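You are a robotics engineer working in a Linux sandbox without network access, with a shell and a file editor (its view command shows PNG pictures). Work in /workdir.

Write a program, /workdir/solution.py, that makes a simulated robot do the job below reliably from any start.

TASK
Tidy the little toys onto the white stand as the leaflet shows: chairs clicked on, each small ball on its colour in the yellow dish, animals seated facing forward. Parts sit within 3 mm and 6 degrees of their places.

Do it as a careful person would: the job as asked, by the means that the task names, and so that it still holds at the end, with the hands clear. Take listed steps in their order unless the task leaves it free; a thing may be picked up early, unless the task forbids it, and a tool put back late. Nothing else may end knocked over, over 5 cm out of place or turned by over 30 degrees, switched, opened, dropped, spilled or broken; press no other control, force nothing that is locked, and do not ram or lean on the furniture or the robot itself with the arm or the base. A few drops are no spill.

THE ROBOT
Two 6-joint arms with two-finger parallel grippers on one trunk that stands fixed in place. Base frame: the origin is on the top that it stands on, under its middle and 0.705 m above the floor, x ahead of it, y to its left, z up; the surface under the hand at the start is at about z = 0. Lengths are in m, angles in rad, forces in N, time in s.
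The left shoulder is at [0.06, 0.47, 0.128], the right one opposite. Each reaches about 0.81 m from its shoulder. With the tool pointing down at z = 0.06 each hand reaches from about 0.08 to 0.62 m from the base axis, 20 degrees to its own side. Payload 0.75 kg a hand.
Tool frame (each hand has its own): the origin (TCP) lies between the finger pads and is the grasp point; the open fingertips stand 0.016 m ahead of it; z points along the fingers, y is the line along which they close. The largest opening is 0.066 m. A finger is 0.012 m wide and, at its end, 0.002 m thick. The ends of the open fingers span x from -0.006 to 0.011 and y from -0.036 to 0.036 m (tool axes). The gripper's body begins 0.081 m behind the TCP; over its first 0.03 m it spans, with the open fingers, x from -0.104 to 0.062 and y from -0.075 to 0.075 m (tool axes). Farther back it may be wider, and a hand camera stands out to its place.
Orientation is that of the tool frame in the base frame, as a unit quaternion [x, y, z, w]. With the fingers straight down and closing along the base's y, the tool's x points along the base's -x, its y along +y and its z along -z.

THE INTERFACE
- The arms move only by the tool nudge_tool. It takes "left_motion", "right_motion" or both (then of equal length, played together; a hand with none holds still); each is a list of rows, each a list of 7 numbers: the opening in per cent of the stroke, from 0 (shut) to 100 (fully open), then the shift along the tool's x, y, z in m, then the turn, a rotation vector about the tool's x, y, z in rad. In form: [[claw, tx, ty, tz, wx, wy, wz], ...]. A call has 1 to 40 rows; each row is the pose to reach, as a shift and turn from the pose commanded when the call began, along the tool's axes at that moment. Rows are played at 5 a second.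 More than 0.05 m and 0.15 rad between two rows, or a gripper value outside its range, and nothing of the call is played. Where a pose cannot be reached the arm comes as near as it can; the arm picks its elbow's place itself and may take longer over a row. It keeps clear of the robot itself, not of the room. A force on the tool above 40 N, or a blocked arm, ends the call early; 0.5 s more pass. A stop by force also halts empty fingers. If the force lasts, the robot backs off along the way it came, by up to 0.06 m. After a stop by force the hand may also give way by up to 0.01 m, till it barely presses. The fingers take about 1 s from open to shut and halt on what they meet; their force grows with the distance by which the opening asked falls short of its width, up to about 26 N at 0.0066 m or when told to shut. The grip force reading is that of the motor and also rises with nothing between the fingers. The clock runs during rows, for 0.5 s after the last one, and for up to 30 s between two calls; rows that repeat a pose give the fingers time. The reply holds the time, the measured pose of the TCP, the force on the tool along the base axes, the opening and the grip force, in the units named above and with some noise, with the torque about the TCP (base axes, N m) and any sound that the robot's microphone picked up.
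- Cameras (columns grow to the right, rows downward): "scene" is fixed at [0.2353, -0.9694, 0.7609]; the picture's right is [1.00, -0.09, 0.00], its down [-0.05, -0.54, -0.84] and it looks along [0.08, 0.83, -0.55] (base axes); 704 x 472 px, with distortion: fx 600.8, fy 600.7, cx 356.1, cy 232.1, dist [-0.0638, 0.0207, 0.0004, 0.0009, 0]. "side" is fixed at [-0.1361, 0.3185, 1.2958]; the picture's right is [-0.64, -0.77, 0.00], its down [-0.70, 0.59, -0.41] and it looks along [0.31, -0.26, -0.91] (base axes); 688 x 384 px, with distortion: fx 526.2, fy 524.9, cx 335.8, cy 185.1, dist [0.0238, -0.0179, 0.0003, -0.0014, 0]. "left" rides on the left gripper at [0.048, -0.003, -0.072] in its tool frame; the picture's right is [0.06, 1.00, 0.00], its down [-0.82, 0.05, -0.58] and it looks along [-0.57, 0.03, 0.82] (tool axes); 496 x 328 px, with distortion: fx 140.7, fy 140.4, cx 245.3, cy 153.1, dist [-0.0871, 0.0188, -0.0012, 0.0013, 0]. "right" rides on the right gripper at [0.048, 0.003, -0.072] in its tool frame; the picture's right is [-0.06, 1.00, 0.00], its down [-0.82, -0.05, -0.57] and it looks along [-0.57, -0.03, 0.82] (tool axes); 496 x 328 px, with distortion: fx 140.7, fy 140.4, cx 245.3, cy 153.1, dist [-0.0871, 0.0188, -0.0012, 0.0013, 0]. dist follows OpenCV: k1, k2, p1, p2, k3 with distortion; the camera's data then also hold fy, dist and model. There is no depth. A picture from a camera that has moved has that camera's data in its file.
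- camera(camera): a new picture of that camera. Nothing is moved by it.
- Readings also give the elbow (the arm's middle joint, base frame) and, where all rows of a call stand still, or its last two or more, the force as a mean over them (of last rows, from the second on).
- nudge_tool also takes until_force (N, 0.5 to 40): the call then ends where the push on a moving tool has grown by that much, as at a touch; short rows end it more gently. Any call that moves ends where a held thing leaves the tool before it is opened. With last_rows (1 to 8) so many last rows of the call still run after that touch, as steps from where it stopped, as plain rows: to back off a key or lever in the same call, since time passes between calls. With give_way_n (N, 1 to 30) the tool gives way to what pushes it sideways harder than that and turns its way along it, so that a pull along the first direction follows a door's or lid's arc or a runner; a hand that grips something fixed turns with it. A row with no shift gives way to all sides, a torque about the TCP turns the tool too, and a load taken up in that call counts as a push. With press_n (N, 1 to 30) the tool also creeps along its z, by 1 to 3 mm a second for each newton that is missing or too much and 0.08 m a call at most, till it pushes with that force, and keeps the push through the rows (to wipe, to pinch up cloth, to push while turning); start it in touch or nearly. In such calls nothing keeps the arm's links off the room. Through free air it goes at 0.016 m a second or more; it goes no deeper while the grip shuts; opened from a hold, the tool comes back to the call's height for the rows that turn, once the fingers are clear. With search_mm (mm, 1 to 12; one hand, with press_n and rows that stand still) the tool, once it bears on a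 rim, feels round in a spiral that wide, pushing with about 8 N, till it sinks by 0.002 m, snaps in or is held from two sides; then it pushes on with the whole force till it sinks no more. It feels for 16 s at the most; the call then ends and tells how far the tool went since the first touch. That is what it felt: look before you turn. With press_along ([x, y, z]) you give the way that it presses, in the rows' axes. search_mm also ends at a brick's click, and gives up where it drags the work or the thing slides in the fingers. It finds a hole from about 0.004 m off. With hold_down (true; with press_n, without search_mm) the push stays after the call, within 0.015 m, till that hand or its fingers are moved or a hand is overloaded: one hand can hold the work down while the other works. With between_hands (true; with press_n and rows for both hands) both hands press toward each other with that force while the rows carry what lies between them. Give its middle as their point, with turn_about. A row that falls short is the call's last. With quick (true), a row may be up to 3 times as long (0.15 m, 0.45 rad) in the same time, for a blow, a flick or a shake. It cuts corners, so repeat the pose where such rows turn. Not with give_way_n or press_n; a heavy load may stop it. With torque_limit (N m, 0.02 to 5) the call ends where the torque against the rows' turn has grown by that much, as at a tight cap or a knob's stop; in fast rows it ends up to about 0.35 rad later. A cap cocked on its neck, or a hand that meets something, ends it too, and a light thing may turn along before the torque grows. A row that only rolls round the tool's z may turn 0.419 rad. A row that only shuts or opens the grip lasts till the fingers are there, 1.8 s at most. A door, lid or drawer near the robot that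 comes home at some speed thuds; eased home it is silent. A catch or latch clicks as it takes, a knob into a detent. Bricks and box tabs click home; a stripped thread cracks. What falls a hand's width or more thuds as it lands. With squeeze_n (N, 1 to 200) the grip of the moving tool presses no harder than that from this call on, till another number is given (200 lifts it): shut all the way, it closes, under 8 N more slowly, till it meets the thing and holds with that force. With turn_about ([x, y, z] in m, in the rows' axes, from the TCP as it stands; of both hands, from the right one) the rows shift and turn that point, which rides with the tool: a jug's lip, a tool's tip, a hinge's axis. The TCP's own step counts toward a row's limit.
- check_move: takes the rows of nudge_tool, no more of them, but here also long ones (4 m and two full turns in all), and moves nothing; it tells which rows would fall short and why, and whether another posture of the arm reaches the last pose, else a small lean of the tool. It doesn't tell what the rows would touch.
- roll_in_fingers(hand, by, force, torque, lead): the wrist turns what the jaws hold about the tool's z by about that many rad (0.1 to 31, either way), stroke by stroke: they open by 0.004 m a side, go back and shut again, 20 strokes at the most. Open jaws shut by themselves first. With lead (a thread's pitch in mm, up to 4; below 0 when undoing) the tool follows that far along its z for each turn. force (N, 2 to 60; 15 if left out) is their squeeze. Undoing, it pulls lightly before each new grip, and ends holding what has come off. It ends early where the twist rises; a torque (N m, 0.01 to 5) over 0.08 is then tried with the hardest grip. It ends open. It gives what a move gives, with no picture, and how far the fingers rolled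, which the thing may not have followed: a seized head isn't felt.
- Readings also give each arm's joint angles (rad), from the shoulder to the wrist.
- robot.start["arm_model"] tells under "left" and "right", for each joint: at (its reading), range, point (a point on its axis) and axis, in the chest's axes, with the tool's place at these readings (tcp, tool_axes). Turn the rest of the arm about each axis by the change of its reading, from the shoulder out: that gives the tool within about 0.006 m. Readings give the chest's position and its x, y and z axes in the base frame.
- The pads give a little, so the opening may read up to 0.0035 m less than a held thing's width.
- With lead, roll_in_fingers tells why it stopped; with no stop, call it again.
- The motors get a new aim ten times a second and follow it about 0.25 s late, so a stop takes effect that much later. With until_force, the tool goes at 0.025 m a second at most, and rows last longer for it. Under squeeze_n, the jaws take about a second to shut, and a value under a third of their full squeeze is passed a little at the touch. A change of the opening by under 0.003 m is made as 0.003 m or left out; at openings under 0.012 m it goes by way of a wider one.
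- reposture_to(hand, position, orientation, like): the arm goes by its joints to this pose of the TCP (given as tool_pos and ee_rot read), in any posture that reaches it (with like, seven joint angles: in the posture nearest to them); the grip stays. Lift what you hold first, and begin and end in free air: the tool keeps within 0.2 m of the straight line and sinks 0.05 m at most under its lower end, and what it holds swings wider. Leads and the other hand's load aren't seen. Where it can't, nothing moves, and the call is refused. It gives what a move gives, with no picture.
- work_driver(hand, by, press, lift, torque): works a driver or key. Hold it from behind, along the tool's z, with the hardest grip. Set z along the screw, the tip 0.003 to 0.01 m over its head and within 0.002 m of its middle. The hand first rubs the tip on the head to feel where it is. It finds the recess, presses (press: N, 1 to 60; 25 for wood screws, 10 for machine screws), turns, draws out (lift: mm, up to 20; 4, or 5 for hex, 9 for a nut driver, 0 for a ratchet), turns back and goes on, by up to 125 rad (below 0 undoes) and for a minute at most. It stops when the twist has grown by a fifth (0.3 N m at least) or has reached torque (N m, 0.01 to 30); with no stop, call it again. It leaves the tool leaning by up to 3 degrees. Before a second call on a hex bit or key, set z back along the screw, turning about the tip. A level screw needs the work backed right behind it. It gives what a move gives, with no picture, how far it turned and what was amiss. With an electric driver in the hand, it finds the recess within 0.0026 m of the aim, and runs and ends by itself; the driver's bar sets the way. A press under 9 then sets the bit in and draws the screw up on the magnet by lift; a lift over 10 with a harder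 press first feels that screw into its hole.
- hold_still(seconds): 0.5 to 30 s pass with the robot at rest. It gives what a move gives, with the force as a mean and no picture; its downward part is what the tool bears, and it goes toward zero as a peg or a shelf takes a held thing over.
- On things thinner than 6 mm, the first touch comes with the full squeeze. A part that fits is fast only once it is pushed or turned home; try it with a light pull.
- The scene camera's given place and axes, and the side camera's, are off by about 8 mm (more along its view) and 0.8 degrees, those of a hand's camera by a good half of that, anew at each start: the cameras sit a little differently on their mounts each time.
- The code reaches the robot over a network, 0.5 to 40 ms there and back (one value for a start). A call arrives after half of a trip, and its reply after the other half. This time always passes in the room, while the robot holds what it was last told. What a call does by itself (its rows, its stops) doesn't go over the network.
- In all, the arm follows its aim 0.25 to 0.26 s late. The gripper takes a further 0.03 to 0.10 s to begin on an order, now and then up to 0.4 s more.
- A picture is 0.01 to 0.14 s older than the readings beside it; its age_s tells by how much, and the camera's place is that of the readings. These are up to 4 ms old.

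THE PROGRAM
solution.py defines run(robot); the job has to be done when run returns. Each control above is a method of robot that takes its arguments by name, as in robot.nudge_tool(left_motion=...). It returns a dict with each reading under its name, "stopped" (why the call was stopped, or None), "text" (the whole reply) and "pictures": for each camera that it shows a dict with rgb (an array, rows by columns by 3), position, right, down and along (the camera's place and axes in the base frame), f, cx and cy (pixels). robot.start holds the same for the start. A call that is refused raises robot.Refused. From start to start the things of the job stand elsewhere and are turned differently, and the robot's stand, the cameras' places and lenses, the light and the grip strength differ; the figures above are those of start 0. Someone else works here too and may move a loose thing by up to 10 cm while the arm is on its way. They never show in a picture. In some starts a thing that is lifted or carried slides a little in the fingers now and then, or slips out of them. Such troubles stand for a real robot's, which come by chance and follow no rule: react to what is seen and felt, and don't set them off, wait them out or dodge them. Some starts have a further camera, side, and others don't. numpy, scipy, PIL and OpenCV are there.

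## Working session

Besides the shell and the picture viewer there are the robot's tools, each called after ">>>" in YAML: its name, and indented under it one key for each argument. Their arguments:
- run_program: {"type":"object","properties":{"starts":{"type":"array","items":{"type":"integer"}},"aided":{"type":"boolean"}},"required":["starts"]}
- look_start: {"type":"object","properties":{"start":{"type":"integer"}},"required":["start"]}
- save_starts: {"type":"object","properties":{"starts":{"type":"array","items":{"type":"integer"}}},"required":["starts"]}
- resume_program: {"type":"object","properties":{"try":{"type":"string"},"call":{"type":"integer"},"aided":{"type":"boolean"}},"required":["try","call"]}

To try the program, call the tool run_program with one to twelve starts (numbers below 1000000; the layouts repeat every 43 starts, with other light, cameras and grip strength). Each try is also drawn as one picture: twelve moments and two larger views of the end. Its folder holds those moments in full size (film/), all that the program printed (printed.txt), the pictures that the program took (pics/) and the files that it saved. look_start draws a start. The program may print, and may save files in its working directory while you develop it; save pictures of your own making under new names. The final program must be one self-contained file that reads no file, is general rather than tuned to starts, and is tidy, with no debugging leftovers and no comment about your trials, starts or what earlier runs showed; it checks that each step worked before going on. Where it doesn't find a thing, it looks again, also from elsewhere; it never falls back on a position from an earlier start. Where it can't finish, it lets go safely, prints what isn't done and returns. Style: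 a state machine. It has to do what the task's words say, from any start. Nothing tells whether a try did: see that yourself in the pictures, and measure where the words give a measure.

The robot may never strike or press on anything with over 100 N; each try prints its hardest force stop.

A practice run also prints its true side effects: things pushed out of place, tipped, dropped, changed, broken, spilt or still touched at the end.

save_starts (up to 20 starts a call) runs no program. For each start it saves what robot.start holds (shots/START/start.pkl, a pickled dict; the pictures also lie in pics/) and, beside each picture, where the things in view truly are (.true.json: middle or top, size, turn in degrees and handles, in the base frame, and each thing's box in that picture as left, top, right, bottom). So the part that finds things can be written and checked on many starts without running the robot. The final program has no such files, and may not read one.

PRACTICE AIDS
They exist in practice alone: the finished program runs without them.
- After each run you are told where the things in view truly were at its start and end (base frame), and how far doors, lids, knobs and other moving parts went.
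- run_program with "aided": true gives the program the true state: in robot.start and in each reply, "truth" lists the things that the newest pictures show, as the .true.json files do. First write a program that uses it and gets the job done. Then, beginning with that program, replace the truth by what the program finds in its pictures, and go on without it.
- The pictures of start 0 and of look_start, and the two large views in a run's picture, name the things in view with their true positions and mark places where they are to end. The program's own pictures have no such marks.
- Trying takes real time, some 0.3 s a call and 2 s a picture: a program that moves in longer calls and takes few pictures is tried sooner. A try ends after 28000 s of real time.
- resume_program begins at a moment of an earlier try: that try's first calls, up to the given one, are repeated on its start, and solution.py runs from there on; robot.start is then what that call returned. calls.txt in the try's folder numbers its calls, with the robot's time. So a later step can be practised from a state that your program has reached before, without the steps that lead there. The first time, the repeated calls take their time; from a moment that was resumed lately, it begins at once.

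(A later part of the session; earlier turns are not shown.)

```bash
cd /workdir && cat src/d_vision.py src/d_zsearch.py
```

```text
# ---------------------------------------------------------------- pictures

FAR = 9.0


def chromaticity(rgb):
    total = rgb.sum(-1) + 3.0
    return (rgb[..., 0] - rgb[..., 1]) / total, ((rgb[..., 0] + rgb[..., 1]) / 2 - rgb[..., 2]) / total, total / 3


def colour_fit(name, a, b, blur=0.0):
    """Density of a colour at the chromaticity (a, b)."""
    a0, b0, a1, b1, width = COLOURS[name]
    length = np.hypot(a1 - a0, b1 - b0)
    along = np.clip(((a - a0) * (a1 - a0) + (b - b0) * (b1 - b0)) / length ** 2, 0, 1)
    variance = width ** 2 + blur ** 2
    miss = ((a - a0 - along * (a1 - a0)) ** 2 + (b - b0 - along * (b1 - b0)) ** 2) / variance
    return (1 + miss / 8) ** -5 / (6.3 * variance + 2.5 * np.sqrt(variance) * length)


def white_balanced(rgb):
    """The picture with the gains that bring its whites and its wood to their known colours."""
    sample = cv2.resize(rgb, (62, 41), interpolation=cv2.INTER_AREA).reshape(-1, 3)
    sample = sample[sample.sum(1) > np.percentile(sample.sum(1), 45)]
    red, blue = [grid.ravel() for grid in np.meshgrid(np.linspace(-0.2, 0.14, 18), np.linspace(-0.16, 0.3, 24))]
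    gains = np.exp(np.c_[red, 0 * red, blue]).astype(np.float32)
    a, b, _ = chromaticity(sample[None] * gains[:, None])
    score = np.log(colour_fit("white", a, b + 0.01) + colour_fit("wood", a, b) + 5).mean(1)
    return rgb * gains[np.argmax(score - 2 * red ** 2 - 2 * (blue - 0.05) ** 2)]


class View:
    """A picture with its lens, the camera's pose and the chance of each colour at each pixel."""

    def __init__(self, picture):
        rgb = white_balanced(picture["rgb"].astype(np.float32))
        self.size = np.array(rgb.shape[1::-1])
        self.focal = np.array([picture["f"], picture.get("fy", picture["f"])])
        self.centre = np.array([picture["cx"], picture["cy"]])
        self.dist = np.array(picture.get("dist", np.zeros(5)), float)
        axes = Rotation.from_matrix(np.c_[picture["right"], picture["down"], picture["along"]]).as_matrix()
        self.frame = pose(picture["position"], axes)
        self.riders = []  # what rides with the camera: shapes and their poses in its frame
        a, b, level = chromaticity(cv2.GaussianBlur(rgb, (0, 0), 0.6))
        bright = np.percentile(level, 97)
        self.ycc = cv2.cvtColor(rgb / bright, cv2.COLOR_RGB2YCrCb) * np.float32([1, 2.2, 2.2])
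        chance = np.stack([colour_fit(name, a, b, 0.7 / level) for name in COLOURS], -1)
        dark = 1 / (1 + np.exp(np.clip((level / bright - 0.27) / 0.04, -30, 30)))
        black = chance[..., :2].sum(-1) * dark
        chance[..., :2] *= 1 - dark[..., None]
        chance = np.dstack([chance, black, np.full_like(black, 0.3)])
        self.chance = (chance / chance.sum(-1, keepdims=True)).astype(np.float32)

    def reduced(self, scale):
        """The same view with fewer pixels, if the scale is under one."""
        if scale > 0.95:
            return self
        view = copy.copy(self)
        view.ycc, view.chance = [cv2.resize(cv2.GaussianBlur(layers, (0, 0), 0.5 * np.sqrt(scale ** -2 - 1)), None,
                                            fx=scale, fy=scale) for layers in (self.ycc, self.chance)]
        view.size = np.array(view.ycc.shape[1::-1])
        view.focal, view.centre = self.focal * scale, (self.centre + 0.5) * scale - 0.5
        return view

    def _distort(self, xy):
        k1, k2, p1, p2, k3 = self.dist
        x, y = xy[..., 0], xy[..., 1]
        r2 = x * x + y * y
        gain = 1 + r2 * (k1 + r2 * (k2 + r2 * k3))
        return np.stack([x * gain + 2 * p1 * x * y + p2 * (r2 + 2 * x * x),
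                         y * gain + p1 * (r2 + 2 * y * y) + 2 * p2 * x * y], -1)

    def project(self, points):
        local = (points - self.frame[:3, 3]) @ self.frame[:3, :3]
        limit = 1.3 * self.size.max() / self.focal[0] / 2
        xy = np.clip(local[..., :2] / np.maximum(local[..., 2:], 1e-4), -limit, limit)
        return self._distort(xy) * self.focal + self.centre

    def rays(self, pixels):
        seen = (np.asarray(pixels, float) - self.centre) / self.focal
        xy = seen.copy()
        for _ in range(8):
            xy += 0.9 * (seen - self._distort(xy))
        return unit(np.c_[xy, np.ones(len(xy))]) @ self.frame[:3, :3].T

    def inside(self, pixels, margin=3):
        return ((pixels > margin) & (pixels < self.size - 1 - margin)).all(-1)

    def trace(self, pixels, things):
        """Depth, face, colour and number of the thing (shape and pose) that each pixel shows."""
        rays, count = self.rays(pixels), len(pixels)
        depth, face = np.full(count, np.inf), np.full(count, -1)
        colour, owner = np.full(count, ANY), np.full(count, -1)
        for index, (shape, frame) in enumerate([*things, *[(shape, self.frame @ at) for shape, at in self.riders]]):
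            far, part = shape.cast(apply(inverse(frame), self.frame[:3, 3]), rays @ frame[:3, :3])
            hit = far < depth
            depth[hit], face[hit], owner[hit] = far[hit], part[hit], index
            colour[hit] = shape.colours[part[hit] // FACES]
        return depth, face, colour, owner

    def depths(self, things, veiled=BLACK):
        """A coarse picture of the distance to the things, a little widened; zero on the hand and the veiled colour."""
        columns, rows = np.meshgrid(*[np.arange(1, size, 3) for size in self.size])
        depth, _, colour, _ = self.trace(np.c_[columns.ravel(), rows.ravel()], things)
        depth = np.where(np.isin(colour, (BLACK, veiled)), 0, np.minimum(depth, FAR)).reshape(rows.shape)
        depth[rows > 0.65 * self.size[1]] = 0
        return cv2.resize(cv2.erode(depth, np.ones((3, 3))), tuple(self.size), interpolation=cv2.INTER_NEAREST)

    def nearest(self, pixels):
        """Rows and columns of the nearest pixels."""
        return tuple(np.moveaxis(np.clip(np.rint(pixels), 0, self.size - 1).astype(int), -1, 0)[::-1])

    def chance_of(self, colours, pixels):
        """Chance of the given colours at the nearest pixels; zero for 'any'."""
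        return self.chance[(*self.nearest(pixels), colours)] * (colours != ANY)

    def shows(self, point):
        """Whether the point is in the picture and not behind the hand."""
        pixel = self.project(point[None])
        return bool(self.inside(pixel, 6)[0] and pixel[0, 1] < 0.6 * self.size[1] and self.trace(pixel, [])[3][0] < 0)


class Outline:
    """The visible edges of a shape in a view, with the colours to be expected on both sides."""

    def __init__(self, view, shape, frame, others=()):
        self.view = view
        eye = view.frame[:3, 3]
        bevelled, self.tangents, self.weight, self.points = shape.contour(apply(inverse(frame), eye))
        self.index = np.arange(len(self.points))
        pixels, normals = self.place(frame)
        steps = np.minimum(norm(np.diff(pixels, axis=0, prepend=pixels[:1]), axis=1), 1.5)
        keep = (np.diff(np.cumsum(steps) // 1.5, prepend=0) > 0) & view.inside(pixels)
        pixels, normals = pixels[keep], normals[keep]
        self._keep(keep)
        probes = pixels + np.array([-1.8, -0.5, 0.5, 1.8])[:, None, None] * normals
        depth, face, colour, owner = [column.reshape(4, -1) for column in
                                      view.trace(probes.reshape(-1, 2), [(shape, frame), *others])]
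        distance = norm(apply(frame, self.points) - eye, axis=1)
        slack = 0.7 * MM + 1.2 * distance / view.focal[0]
        with np.errstate(invalid="ignore"):
            step = (face[1] != face[2]) | (owner[1] != owner[2]) | (abs(depth[1] - depth[2]) > 2 * slack)
        own = ((owner[1:3] == 0) & (abs(depth[1:3] - distance) < 6 * slack)).any(0)
        covered = ((owner > 0) & (depth < distance - 2 * slack)).any(0)
        visible = step & own & ~covered & (depth[1:3].max(0) > distance - slack)
        self.colours = colour[1:3]
        self.weight = self.weight * np.where((colour[0] == colour[1]) & (colour[2] == colour[3]), 1, 0.4)
        self.colours = self.colours[:, visible]
        self._keep(visible)
        self.points = bevelled[self.index]

    def _keep(self, keep):
        self.points, self.tangents = self.points[keep], self.tangents[keep]
        self.weight, self.index = self.weight[keep], self.index[keep]

    def place(self, frame):
        pixels = self.view.project(apply(frame, self.points))
        along = unit(self.view.project(apply(frame, self.points + 1e-4 * self.tangents)) - pixels)
        return pixels, along[:, ::-1] * [1, -1]

    def measure(self, frame, reach):
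        """Looks along each normal for the edge: its pixel, the normal and the trust in it."""
        view, (pixels, normals) = self.view, self.place(frame)
        steps = np.arange(-reach - 3, reach + 3.1, 0.5)
        track = pixels[:, None] + steps[:, None] * normals[:, None]
        aside = 0.8 * normals[:, None, ::-1] * [1, -1]
        profile = sum(cv2.remap(view.ycc, (track + k * aside).astype(np.float32), None, cv2.INTER_CUBIC,
                                borderMode=cv2.BORDER_REPLICATE) for k in (-1, 0, 1)) / 3
        first, second = [view.chance_of(colour[:, None], track) for colour in self.colours]
        side = first - second
        side = side[:, :-2] + side[:, 1:-1] + side[:, 2:]
        drop = (side[:, 1:-9] - side[:, 9:-1]) / 3
        slope = profile[:, 2:] - profile[:, :-2]
        jump = unit(profile[:, 2:-2][:, 6:] - profile[:, 2:-2][:, :-6])[:, 1:-1]
        before, here, after = [(slope[:, k:k + jump.shape[1]] * jump).sum(-1) for k in (4, 5, 6)]
        steps = steps[6:-6]
        contrast = here / (profile[:, 6:-6, 0] + 0.15)
        known = (drop > 0.3) & (self.colours[0] != self.colours[1])[:, None]
        plain = (abs(steps) <= 1.5) & (reach <= 2.5) & (drop > -0.3) & (contrast > 0.035)
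        score = np.sqrt(np.maximum(contrast, 0)) * np.exp(-(steps / reach) ** 2 / 1.5)
        score *= ((here >= before) & (here > after)) * np.where(known, 0.5 + drop, 0.2 * plain)
        rows, best = np.arange(len(pixels)), score.argmax(1)
        before, here, after = before[rows, best], here[rows, best], after[rows, best]
        shift = steps[best] + np.clip(0.25 * (before - after) / (before - 2 * here + after - 1e-9), -0.3, 0.3)
        trust = (score[rows, best] > 0) * np.where(known[rows, best], 1, 0.35)
        return pixels + shift[:, None] * normals, normals, trust * np.minimum(1, contrast[rows, best] / 0.12)


class Fit:
    """A shape's pose fitted to its edges in one or more views, and how well it agrees with them."""

    def __init__(self, views, shape, start, prior, others=(), reaches=(6, 4, 2.5, 2, 2), expected=None):
        self.frame, self.information = start, np.zeros((6, 6))
        self.count = self.support = 0.0
        expected = start if expected is None else expected
        for reach in reaches:
            outlines = [Outline(view, shape, self.frame, others) for view in views]
            outlines = [outline for outline in outlines if len(outline.points) > 3]
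            if not outlines:
                self.count = self.support = 0.0
                return
            marks = [outline.measure(self.frame, reach) for outline in outlines]
            weight = np.concatenate([outline.weight * mark[2] for outline, mark in zip(outlines, marks)])
            for scale in (reach / 2, reach / 3, reach / 4, reach / 4):
                rows = [self._rows(outline, *mark[:2]) for outline, mark in zip(outlines, marks)]
                miss, slopes = [np.concatenate(column) for column in zip(*rows)]
                robust = weight / (1 + (miss / scale) ** 2 / 2) ** 2
                self.information = (slopes.T * robust) @ slopes / max(1.0, scale) ** 2
                pull = slopes.T @ (robust * miss) / max(1.0, scale) ** 2 - prior @ offset(self.frame, expected)
                self.frame = moved(self.frame, np.linalg.solve(self.information + prior, pull))
        clear = np.concatenate([outline.weight * (outline.colours[0] != outline.colours[1]) for outline in outlines])
        self.count = robust.sum()
        self.support = (clear * (weight > 0) / (1 + (miss / 0.7) ** 4)).sum() / (clear.sum() + 3)

    def _rows(self, outline, marks, normals):
        points = apply(self.frame, outline.points)
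        pixels = outline.view.project(points)
        slope = np.stack([((outline.view.project(points + 1e-5 * axis) - pixels) * normals).sum(1) / 1e-5
                          for axis in np.eye(3)], 1)
        return ((marks - pixels) * normals).sum(1), np.c_[slope, np.cross(points - self.frame[:3, 3], slope)]


# ---------------------------------------------------------------- finding things

class Grid:
    """Cells over the table top, as far as the arms reach."""

    def __init__(self, pitch):
        self.pitch, self.corner = pitch, np.array([-0.12, -0.64])
        self.shape = (int(0.84 / pitch), int(1.28 / pitch))
        self.xy = np.stack(np.indices(self.shape), -1) * pitch + self.corner

    def points(self, height):
        return np.dstack([self.xy, np.full(self.shape, height)]).reshape(-1, 3)

    def cells(self, points):
        index = np.clip(np.rint((points[..., :2] - self.corner) / self.pitch), 0, np.subtract(self.shape, 1))
        return tuple(np.moveaxis(index.astype(int), -1, 0))

    def disc(self, radius):
        return cv2.getStructuringElement(cv2.MORPH_ELLIPSE, (2 * round(radius / self.pitch) + 1,) * 2)


COARSE, FINE = Grid(5 * MM), Grid(2.5 * MM)
ANY_HEIGHT = np.arange(18, 100, 12) * MM


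def patches_of(thing, views, others, count, heights):
    """Where, at one of the heights, the views agree on a patch of the thing's colour and size; the likeliest first."""
    points, seen, hits = np.array([COARSE.points(height) for height in heights]), 0, 0
    for view in views:
        pixels, far = view.project(points), norm(points - view.frame[:3, 3], axis=-1)
        open_to_sight = view.inside(pixels) * (view.depths(others, thing.colour)[view.nearest(pixels)] > far - thing.width)
        weight = open_to_sight * (1 - view.chance_of(BLACK, pixels)) / far ** 2
        seen, hits = seen + weight, hits + weight * view.chance_of(thing.colour, pixels)
    inner, outer = COARSE.disc(thing.width), COARSE.disc(2 * thing.width)
    scores = np.array([cv2.filter2D(share, -1, inner / inner.sum()) - 0.6 * cv2.filter2D(share, -1, outer / outer.sum())
                       for share in (hits / (seen + 0.5)).reshape(-1, *COARSE.shape)])
    score = scores.max(0)
    peaks = np.flatnonzero((score == cv2.dilate(score, inner)) & (score > 0.12))
    peaks = peaks[np.argsort(-score.ravel()[peaks])][:count]
    return points[scores.argmax(0).ravel()[peaks], peaks]


class Surroundings:
    """The pixels around a place in several views, to tell how well a thing's colours agree with them."""

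    def __init__(self, thing, views, centre, radius, others):
        self.thing, self.samples = thing, []
        across = np.stack(np.meshgrid(*[np.linspace(-1, 1, 44)] * 2), -1).reshape(-1, 2)
        across = radius * across[norm(across, axis=1) <= 1]
        telling = np.setdiff1d(thing.shape.colours, [COLOUR["wood"], BLACK, ANY])
        for view in views:
            sight = unit(centre - view.frame[:3, 3])
            first = unit(np.cross(sight, view.frame[:3, 1]))
            pixels = view.project(centre + across @ [first, np.cross(sight, first)])
            pixels = pixels[view.inside(pixels) & (pixels[:, 1] < 0.65 * view.size[1])]
            depth, _, colour, _ = view.trace(pixels, others)
            chance = view.chance[view.nearest(pixels)]
            stray = (chance[:, telling] * (colour[:, None] != telling)).sum(1) * (colour != BLACK)
            self.samples.append((view.frame[:3, 3], view.rays(pixels), depth, chance, stray))

    def agreement(self, frame):
        """Overlap of the expected and the seen colours, from 0 to 1."""
        shape, common, total = self.thing.shape, 0.0, 10.0
        for eye, rays, other_depth, chance, stray in self.samples:
            depth, face = shape.cast(apply(inverse(frame), eye), rays @ frame[:3, :3])
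            own, colour = depth < other_depth, shape.colours[face // FACES]
            expected = chance[np.arange(len(rays)), colour]
            common += np.where(colour >= BLACK, 1 - chance[:, self.thing.colour] / 2, expected)[own].sum()
            total += own.sum() + stray[~own].sum()
        return common / total


def best_fit(thing, views, others, start, prior, reaches=(6, 4, 2.5, 2)):
    """The thing fitted near the start pose, at the turn about its own axis that explains the views best."""
    centre = apply(start, thing.patch)
    around, fits, tried = Surroundings(thing, views, centre, thing.reach + 5 * MM, others), [], []
    views = [view.reduced(norm(view.frame[:3, 3] - centre) / view.focal[0] / thing.grain) for view in views]
    for _ in range(3):
        starts = start @ pose(thing.patch, yaw=thing.yaws) @ pose(-thing.patch)
        for start in starts[np.argsort([-around.agreement(frame) for frame in starts])[:2]]:
            if not any(norm(offset(start, frame)[3:]) < 5 * DEG for frame in tried):
                fit = Fit(views, thing.shape, start, prior + thing.steady, others, reaches)
                fit.score = around.agreement(fit.frame) * np.sqrt(fit.support)
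                fits.append(fit)
                tried.append(fit.frame)
        best = max(fits, key=lambda fit: fit.score)
        start = best.frame
    return best


def nearest_views(views, place):
    return sorted([view for view in views if view.shows(place)], key=lambda view: norm(view.frame[:3, 3] - place))[:4]


def upright_fits(thing, views, others, prior, reaches=(6, 4, 2.5, 2)):
    """Fits of the thing, standing on the table, wherever the views show a patch like it."""
    return [best_fit(thing, near, others, pose(place - thing.patch), prior, reaches)
            for place in patches_of(thing, views, others, 4, [thing.resting + thing.patch[2]])
            if (near := nearest_views(views, place))]


def tumbled_fit(thing, views, others, place):
    """The thing fitted around the place, whichever way up it lies: the likeliest poses climb by random steps."""
    around, chance = Surroundings(thing, views, place, thing.reach + 12 * MM, others), np.random.default_rng(0)
    frames, origin, stride = pose(place, yaw=thing.yaws), pose(-thing.patch), deviations(5, 7, 0, 0)
    if thing.turns > 1:
        frames = np.vstack([frames, pose(place, Rotation.from_quat(chance.normal(size=(300, 4))).as_matrix())])
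        stride = deviations(5, 7, 14, 14)
    scores = np.array([around.agreement(frame @ origin) for frame in frames])
    for count, size in ((24, 1.0), (16, 0.7), (10, 0.5), (6, 0.3)):
        best = np.argsort(-scores)[:count]
        frames, scores = frames[best], scores[best]
        for _ in range(20):
            trials = moved(frames, chance.normal(size=(len(frames), 6)) * size * stride)
            gains = np.array([around.agreement(frame @ origin) for frame in trials]) - scores
            frames[gains > 0], scores = trials[gains > 0], scores + np.maximum(gains, 0)
    return likeliest([best_fit(thing, views, others, frame @ origin, spread(8, 8, 15, 15)) for frame in frames])


def tumbled_fits(thing, views, others):
    """Fits of the thing, lying anyhow and on anything, wherever the views show a patch like it."""
    return [tumbled_fit(thing, near, others, place) for place in patches_of(thing, views, others, 2, ANY_HEIGHT)
            if (near := nearest_views(views, place))]


def likeliest(fits, least=0.0):
    """The fit with the best score, or None if none exceeds the least one."""
    return max([fit for fit in fits if fit.score >= least], key=lambda fit: fit.score, default=None)
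```

```bash
cd /workdir && cat src/g_terrain.py src/h_parts.py dev/wrap.py dev/off.py build.py
```

```text
# ---------------------------------------------------------------- keeping clear

OUT_OF_BOUNDS = (norm(FINE.xy, axis=-1) < 45 * MM) | (abs(FINE.xy[..., 1]) > 0.61)  # the trunk, and beside the table


def unexplored_ground():
    """Heights to reckon with before the table has been seen; more of them far from the robot."""
    return np.where(OUT_OF_BOUNDS, 0.4, 0.14 + np.maximum(FINE.xy[..., 0] - 0.45, 0))


def explored_ground(views, things):
    """Heights to reckon with, with mounds where the views show neither table nor things; and where it is smooth."""
    points, plain, strange, rough, seen = FINE.points(8 * MM), 0, 0.5, 5.0, 5.0
    for view in views:
        pixels, far = view.project(points), norm(points - view.frame[:3, 3], axis=1)
        table = (view.chance[..., COLOUR["wood"]] + view.chance[..., BLACK])[view.nearest(pixels)]
        depth, weight = view.depths(things)[view.nearest(pixels)], view.inside(pixels) / far ** 4
        plain = plain + weight * np.where(depth == FAR, table, 0.1 * (depth > 0.12))
        strange = strange + weight * (depth == FAR) * (1 - table)
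        sharp, soft = [cv2.GaussianBlur(view.ycc[..., 0], (0, 0), blur)[view.nearest(pixels)] for blur in (0.8, 2.5)]
        rough = rough + weight * (depth == FAR) * abs(sharp - soft) / (soft + 0.02)
        seen = seen + weight * (depth == FAR)
    taken = (strange > plain).reshape(FINE.shape).astype(np.uint8)
    taken = cv2.morphologyEx(cv2.morphologyEx(taken, cv2.MORPH_OPEN, FINE.disc(5 * MM)), cv2.MORPH_CLOSE, FINE.disc(12 * MM))
    inward = cv2.distanceTransform(taken, cv2.DIST_L2, 5) * FINE.pitch
    heights = np.where(inward > 0, np.minimum(15 * MM + 2.2 * inward, 0.2), 5 * MM)
    smooth = cv2.blur((rough / seen).reshape(FINE.shape), (3, 3)) < 0.06
    return np.where(OUT_OF_BOUNDS, 0.4, heights), smooth & (inward == 0)


class Terrain:
    """Everything on the table as columns, with the distance to them from any point above."""

    LEVEL, TOP = 4 * MM, 0.26

    def __init__(self, heights, things=()):
        heights = heights.copy()
        for shape, frame in things:
            middle = apply(frame, shape.middle)
            near = norm(FINE.xy - middle[:2], axis=-1) < shape.radius
            eye = middle * (1, 1, 0) + FAR * UP
            rays = unit(np.c_[FINE.xy[near], np.full(near.sum(), middle[2])] - eye)
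            depth, _ = shape.cast(apply(inverse(frame), eye), rays @ frame[:3, :3])
            heights[near] = np.maximum(heights[near], FAR + depth * rays[:, 2])
        self.heights, layers = heights, [np.zeros(FINE.shape, np.float32)]
        for level in np.arange(self.LEVEL, self.TOP, self.LEVEL):
            aside = cv2.distanceTransform((heights < level).astype(np.uint8), cv2.DIST_L2, 5)
            layers.append(np.minimum(np.maximum(np.minimum(aside, 200) - 0.5, 0) * FINE.pitch, layers[-1] + self.LEVEL))
        self.layers = np.array(layers, np.float32)

    def distance(self, points):
        level = np.clip(points[..., 2] / self.LEVEL, 0, len(self.layers) - 1).astype(int)
        cells = FINE.cells(points)
        return np.minimum(self.layers[(level, *cells)] + np.maximum(points[..., 2] - self.TOP, 0) + self.LEVEL / 2,
                          points[..., 2] - self.heights[cells])

    def clearance(self, frames, balls):
        """The least distance of the balls that ride with each of the frames."""
        return (self.distance(apply(frames, balls[:, :3])) - balls[:, 3]).min(-1)


def route(hand, goal, terrain, balls, margin=20 * MM):
    """Joint angles up, across and down to the goal pose, at the least height that keeps the margin."""
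    start, best = hand.tool, (-np.inf, None)
    for level in max(start[2, 3], goal[2, 3]) + np.arange(0, 0.3, 0.015):
        rise, fall = [hand.joints_for(shifted(end, np.linspace(0, max(level - end[2, 3], 0), 8)[:, None] * UP), 0.35)
                      for end in (start, goal)]
        across = np.linspace(rise[-1], fall[-1], 40)
        path = np.vstack([hand.joints, rise[1:], across, fall[:0:-1], hand.joints_for(goal)])
        clear = terrain.clearance(hand.tool_at(path), balls)
        spare = min(clear[8:48].min() - margin, clear.min() - min(clear[0], clear[-1], margin) + 2 * MM)
        if spare > 0:
            return path
        best = max(best, (spare, path), key=lambda entry: entry[0])
    return best[1]


# ---------------------------------------------------------------- the parts

PAD = np.array([3.6, 0, 16.5]) * MM  # between the middles of the fingertips' ends


class Thing:
    """Something to be found by a patch of its colour."""

    patch = np.zeros(3)  # the middle of that patch
    width = 0.0          # its radius
    resting = 3 * MM     # the usual height of the origin
    turns = 24           # headings worth trying in a search
    grain = 0.1 * MM     # the finest detail that its model has right
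    steady = 0.0         # keeps a fit from turning where a turn doesn't show

    def __init__(self, name, shape, colour):
        self.name, self.shape, self.colour, self.frame = name, shape, COLOUR[colour], None
        self.yaws = np.arange(self.turns) * 2 * np.pi / self.turns
        self.reach = norm(self.patch - shape.middle) + 1.15 * shape.radius


class Stand(Thing):
    """The stand, with the given parts on their seats."""

    patch, width, resting, turns = np.array([*DISH_PEG, STAND_TOP]) * MM, 30 * MM, 0.0, 36

    def __init__(self, parts=()):
        super().__init__("stand", Assembly(stand_shape(), [(part.shape, part.seat[:3, 3]) for part in parts]), "yellow")
        self.width = max([self.width, *[part.width for part in parts]])


class Part(Thing):
    """Something to be gripped and put on its seat, a pose on the stand."""

    pinch = np.zeros(3)  # the point that the fingers close on
    depth = 0.0          # how far the fingertips reach past it
    sink = 0.0           # how much deeper they may go once they are lined up
    gap = opening = 0.0  # between the fingers: holding it, and on the way to it
    rise = 50 * MM       # from the grip to where the fingertips are well above it
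    peg = 0.0            # the height of the peg that it goes on
    crosswise = 0.0      # the cost of a grip from front to back

    def __init__(self, name, shape, colour, seat, base=None):
        super().__init__(name, shape, colour)
        self.seat, self.base = pose(np.array(seat) * MM), base
        self.seated, self.tries = False, 0
        heading, lean = [values.ravel() * DEG for values in np.meshgrid(np.arange(0, 360, 10), np.arange(-48, 49, 6))]
        self.grips = pose(self.pinch, about(2, heading) @ about(1, lean) @ DOWN) @ pose(self.depth * UP - PAD)
        self.grip_costs = self.crosswise * np.cos(heading) ** 4
        self.points = shape.points[ConvexHull(shape.points).vertices]


class Chair(Part):
    patch, width = 20 * MM * UP, 28 * MM
    pinch, gap, opening, peg = 13 * MM * UP, 55 * MM, 66 * MM, 10.7 * MM

    def __init__(self, colour):
        super().__init__(colour + " chair", chair_shape(colour), colour, (*CHAIR_PEGS[colour], STAND_TOP))


class Dish(Part):
    patch, width = 10 * MM * UP, 60 * MM
    pinch, sink, gap, opening, rise, peg = 8 * MM * UP, 1.5 * MM, 26 * MM, 37 * MM, 40 * MM, 15.3 * MM

    def __init__(self):
        super().__init__("dish", dish_shape(), "yellow", (*DISH_PEG, STAND_TOP))


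class Ball(Part):
    width, resting, turns, grain, steady = 22 * MM, 27 * MM, 1, 2.4 * MM, spread(1e3, 1e3, 1e-3, 1e-3)
    depth, gap, opening = 9 * MM, 43 * MM, 60 * MM

    def __init__(self, colour, dish):
        seat = (*np.add(DISH_PEG, CUPS[colour]), STAND_TOP + BALL_SEAT)
        super().__init__(colour + " ball", ball_shape(colour), colour, seat, dish)


class Animal(Part):
    patch, width = np.array([0, 3, 35]) * MM, 20 * MM
    pinch, depth, crosswise = np.array([0, 3.2, 53.3]) * MM, 9 * MM, 0.6
    gap, opening, rise = 34 * MM, 56 * MM, 62 * MM

    def __init__(self, name, fur, features, chair):
        seat = chair.seat[:3, 3] / MM + (0, -3.75, SEAT_TOP)
        super().__init__(name, animal_shape(fur, features), fur, seat, chair)


def leaflet_parts():
    """The parts in the leaflet's order."""
    blue, red, dish = Chair("blue"), Chair("red"), Dish()
    return [blue, red, dish, *[Ball(colour, dish) for colour in CUPS],
            Animal("rabbit", "white", RABBIT, blue), Animal("bear", "brown", BEAR, red)]


def awkwardness(hand, frames, terrain, part, margin=1.0):
    """The cost of tool poses at a part: infinite where they are out of reach or touch something, by the margin."""
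    room = np.minimum(*[hand.chain.room(hand.joints_for(shifted(frames, UP * lift))) for lift in (0, part.rise)])
    clear = terrain.clearance(frames, hand_balls(part.opening))
    lean, slant = np.pi - tilt_of(frames), abs(frames[..., 2, 1])
    cost = lean ** 2 + 3 * slant + 0.04 / np.clip(room, 0.01, 0.4) + 2 * MM / np.clip(clear, 1e-4, 15 * MM)
    fine = (room > 0.04 * margin) & (clear > (4 * margin - 2) * MM) & (lean < (66 - 10 * margin) * DEG)
    return np.where(fine & (slant < 0.5 - 0.15 * margin), cost, np.inf)
"""Logs states and fits of the job; appended to the program in practice."""
import pickle,time,json,traceback
np.set_printoptions(precision=1,suppress=True,linewidth=220)
_U=np.array([MM,MM,MM,DEG,DEG,DEG]);_OUT=open('notes.txt','w');_J={'ev':[]}
_N={'stand':'white toy stand','dish':'little yellow dish','red chair':'little red chair','blue chair':'little blue chair','pink ball':'small pink spiky ball','blue ball':'small blue spiky ball','green ball':'small green spiky ball','bear':'little brown bear','rabbit':'little white rabbit'}
def _note(*a):print(*a,file=_OUT,flush=True)
class _Rec:
    def __init__(s,robot):s.r=robot;s.start=robot.start;s.Refused=robot.Refused;s.log=[];s.truth={};s.clock=0;s.seen(robot.start)
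    def seen(s,r):
        for x in r.get('truth',[]):
            o=s.truth.get(x['name']);j=_J.get('job')
            if o and j and (norm(np.subtract(o['centre'],x['centre']))>.0025) and not any(h.load is not None and _N[h.load.name]==x['name'] for h in j.hands) and not(j.part and _N[j.part.name]==x['name'] and _J['state'] in('release',)):_note('   MOVED',len(s.log),x['name'],o['centre'],x['centre'],x['yaw'],x['tilt'])
            s.truth[x['name']]=x
        s.clock=r.get('clock',s.clock)
    def __getattr__(s,n):
        def f(**k):
            try:r=getattr(s.r,n)(**k)
            except s.Refused as e:_note('   REFUSED',n,e);raise
            s.log.append((n,k,r));s.seen(r)
            if r.get('heard') or r.get('stopped'):_note('   call',len(s.log),'HEARD',r.get('heard'),'STOPPED',r.get('stopped'))
            return r
        return f
def _tp(t):
    M=pose(t['centre'],yaw=t['yaw']*DEG)
    if 'ball' not in t['name']:M[2,3]=t['foot_top_z'][0]
    return M
def _rel(j,p):
    T=j.robot.truth
    if _N[p.name] not in T or _N['stand'] not in T:return ''
    t=T[_N[p.name]];M=inverse(_tp(T[_N['stand']])@p.seat)@_tp(t)
    return 'TRUE %s'%(M[:3,3]*1e3)+('' if 'ball' in p.name else ' yaw %.0f tilt %s'%(yaw_of(M)/DEG,t['tilt']))
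def _est(j,p,F):
    M=inverse(j.seat(p))@F;return 'EST %s'%(offset(M,np.eye(4))/_U)
def _state(n):
    f=getattr(Job,n)
    def g(s):
        _J['state']=n
        if n!='choose':_note('%s %s %s call %d t %.0f'%(n.upper(),s.part.name if s.part else '',s.hand.side if s.hand else '',len(s.robot.log),s.robot.clock))
        if n in('find','find_stand','retry','recover','let_go'):_J['ev'].append(n+':'+(s.part.name if s.part else ''))
        r=f(s)
        if n=='plan' and s.grip is not None:_note('   grip lean %.0f head %.0f stopover %s'%(180-tilt_of(s.grip)/DEG,np.arctan2(-s.grip[0,1],s.grip[1,1])/DEG,None if s.stopover is None else s.stopover[:3,3]*1e3))
        if n=='carry' and s.stopover is not None:_note('   to stopover',s.stopover[:3,3]*1e3)
        if n=='grasp':_note('   gap %.1f'%(s.hand.gap*1e3))
        if n=='survey':_note('   missing',[p.name for p in s.parts if p.frame is None])
        if n=='find' and s.part.frame is not None:_note('   found at',s.part.frame[:3,3]*1e3,'tilt %.0f'%(tilt_of(s.part.frame)/DEG),{k:v for k,v in s.robot.truth.get(_N[s.part.name],{}).items() if k in('centre','yaw','tilt')})
        return r
    setattr(Job,n,g)
for _n in _STATES:_state(_n)
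_bf=best_fit
def best_fit(thing,views,others,start,*a,**k):
    f=_bf(thing,views,others,start,*a,**k);j=_J['job'];st=_J['state']
    if st not in('survey','find') or (f.score>.42 and thing.name!='stand'):_note('   fit %s sc %.2f sup %.2f n %d'%(thing.name,f.score,f.support,f.count),offset(f.frame,start)/_U if st not in('survey','find','release','review') else (f.frame[:3,3]*1e3,round(tilt_of(f.frame)/DEG)) if st in('survey','find') else '',_est(j,thing,f.frame)+' '+_rel(j,thing) if st in('release','review','lower') and thing.name!='stand' else '')
    return f
_ss=Job.sees_stand
def _s(s,v):
    o=s.stand.frame;r=_ss(s,v);d=offset(s.stand.frame,o)/_U
    if not r or abs(d[:3]).max()>1.2:_note('   stand',r,d)
    return r
Job.sees_stand=_s
_so=Calibration.is_sound
def _s2(s):
    _note('   sightings',[len(x) for x in s.sightings.values()],np.sort(norm(s.misses,axis=1)));return _so(s)
Calibration.is_sound=_s2
_pu=Arm.push
def _p(s,t):
    e=offset(s.tool,t)/_U;r=_pu(s,t);_note('   push from',e,'to',offset(s.tool,t)/_U,'f',s.force);return r
Arm.push=_p
_se=Arm.settle
def _p2(s,t,*a):
    n=len(s.robot.log);r=_se(s,t,*a);_note('   settle',r,len(s.robot.log)-n,offset(s.tool,t)/_U);return r
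Arm.settle=_p2
_tr=Job.travel
def _t(s,goal):
    h=s.hand
    if h.load is not None and _J['state']=='carry' and _DROP.get(h.load.name):
        share=_DROP[h.load.name].pop(0)
        path=h.paced(route(h,goal,s.terrain(),h.balls()),0.015);n=max(int(share*len(path)),1)
        h.follow(path[:n]);h.opening=h.load.opening;h.send([path[min(n+k,len(path)-1)]+h.bias for k in(2,4,6)]);h.grip(0);_note('   DROPPED');raise Stopped('dropped')
    _tr(s,goal)
Job.travel=_t
def run(robot):
    robot=_Rec(robot);t=time.time();j=None
    try:
        _J['state']='';j=Job(robot);_J['job']=j;j.run()
    except BaseException:_note(traceback.format_exc());raise
    finally:
        for p in j.parts if j else ():_note('FINAL',p.name,'tries',p.tries,p.seated,_rel(j,p))
        _note('EVENTS',_J['ev'])
        _note('END real %.0f s, cpu %.0f s, clock %.0f'%(time.time()-t,time.process_time(),robot.clock));pickle.dump(dict(log=robot.log,start=robot.start),open('log.pkl','wb'))
import sys,time,pickle;sys.path.insert(0,'/workdir/dev')
from lib import *
import data
from cls import *
np.set_printoptions(precision=1,suppress=True,linewidth=190)
U=np.array([MM,MM,MM,DEG,DEG,DEG])
class Rb:pass
def load(run):
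    D=pickle.load(open('/workdir/runs/'+run+'/log.pkl','rb'));r=Rb();r.start=D['start'];r.log=D['log'];return r
def draw(view,items,sc=3,crop=True):
    im=cv2.resize(rgb(view.pic),None,fx=sc,fy=sc,interpolation=cv2.INTER_CUBIC);allp=[]
    for k,(sh,fr) in enumerate(items):
        o=Outline(view,sh,fr,items[:k]+items[k+1:])
        if len(o.points)<3:continue
        px,_=o.place(fr);m,_,t=o.measure(fr,2)
        if k==0:allp=px
        for a,b,w in zip(px,m,t):
            cv2.circle(im,tuple(np.rint(((a+.5)*sc-.5)*4).astype(int)),3,(0,255,0) if w>0 and norm(a-b)<.7 else (255,0,255),-1,cv2.LINE_AA,2)
    if crop and len(allp):
        c=(allp.min(0)+allp.max(0))/2*sc;h=int(np.ptp(allp,axis=0).max()*sc/2*1.25)+6
        im=cv2.getRectSubPix(im,(2*h,2*h),(float(c[0]),float(c[1])))
    return im
def sheet(ims,path,cols,size=None):
    ims=[cv2.resize(i,size,interpolation=cv2.INTER_AREA if i.shape[0]>size[1] else cv2.INTER_CUBIC) if size else i for i in ims]
    while len(ims)%cols:ims.append(ims[0]*0)
    cv2.imwrite(path,np.vstack([np.hstack(ims[i:i+cols]) for i in range(0,len(ims),cols)]))
def survey(run,n=99):
    r=load(run);H={s:Hand(r,s) for s in('left','right')};cal=Calibration(list(H.values()));stand=Stand();V=[];T={}
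    for rep in [r.start]+[e[2] for e in r.log if e[0]=='camera'][:n]:
        T.update({t['name']:t for t in rep.get('truth',[])})
        for s in H:
            if s in rep['pictures']:
                v=H[s].view_of(rep);v.pic=rep['pictures'][s];V.append(v)
                f=None
                if cal.stand is not None and cal.sightings[H[s]]:f=Fit([v],stand.shape,cal.stand,spread(20,15,6,10),(),(12,8,5,3,2))
                if f is None or f.support<.7:f=likeliest(upright_fits(stand,[v],[],spread(20,15,6,10),(12,8,5,3,2)))
                if f and f.support>.7 and f.count>120:cal.add(v,f);cal.solve()
    for v in V:v.hand.placed(v)
    stand.frame=cal.stand
    return r,H,cal,stand,V,T
import glob,sys,re
s=''.join(open(f).read() for f in sorted(glob.glob('/workdir/src/*.py')))
if 'dev' in sys.argv:
    st=re.findall(r'    def (\w+)\(self\):',s[s.index('# -------- states'):])
    s+='\n\n_STATES=%r\n_DROP=%s\n'%(st,sys.argv[2] if len(sys.argv)>2 else '{}')+open('/workdir/dev/wrap.py').read()
open('/workdir/solution.py','w').write(s);compile(s,'solution.py','exec');print(len(s.splitlines()),'lines')
```

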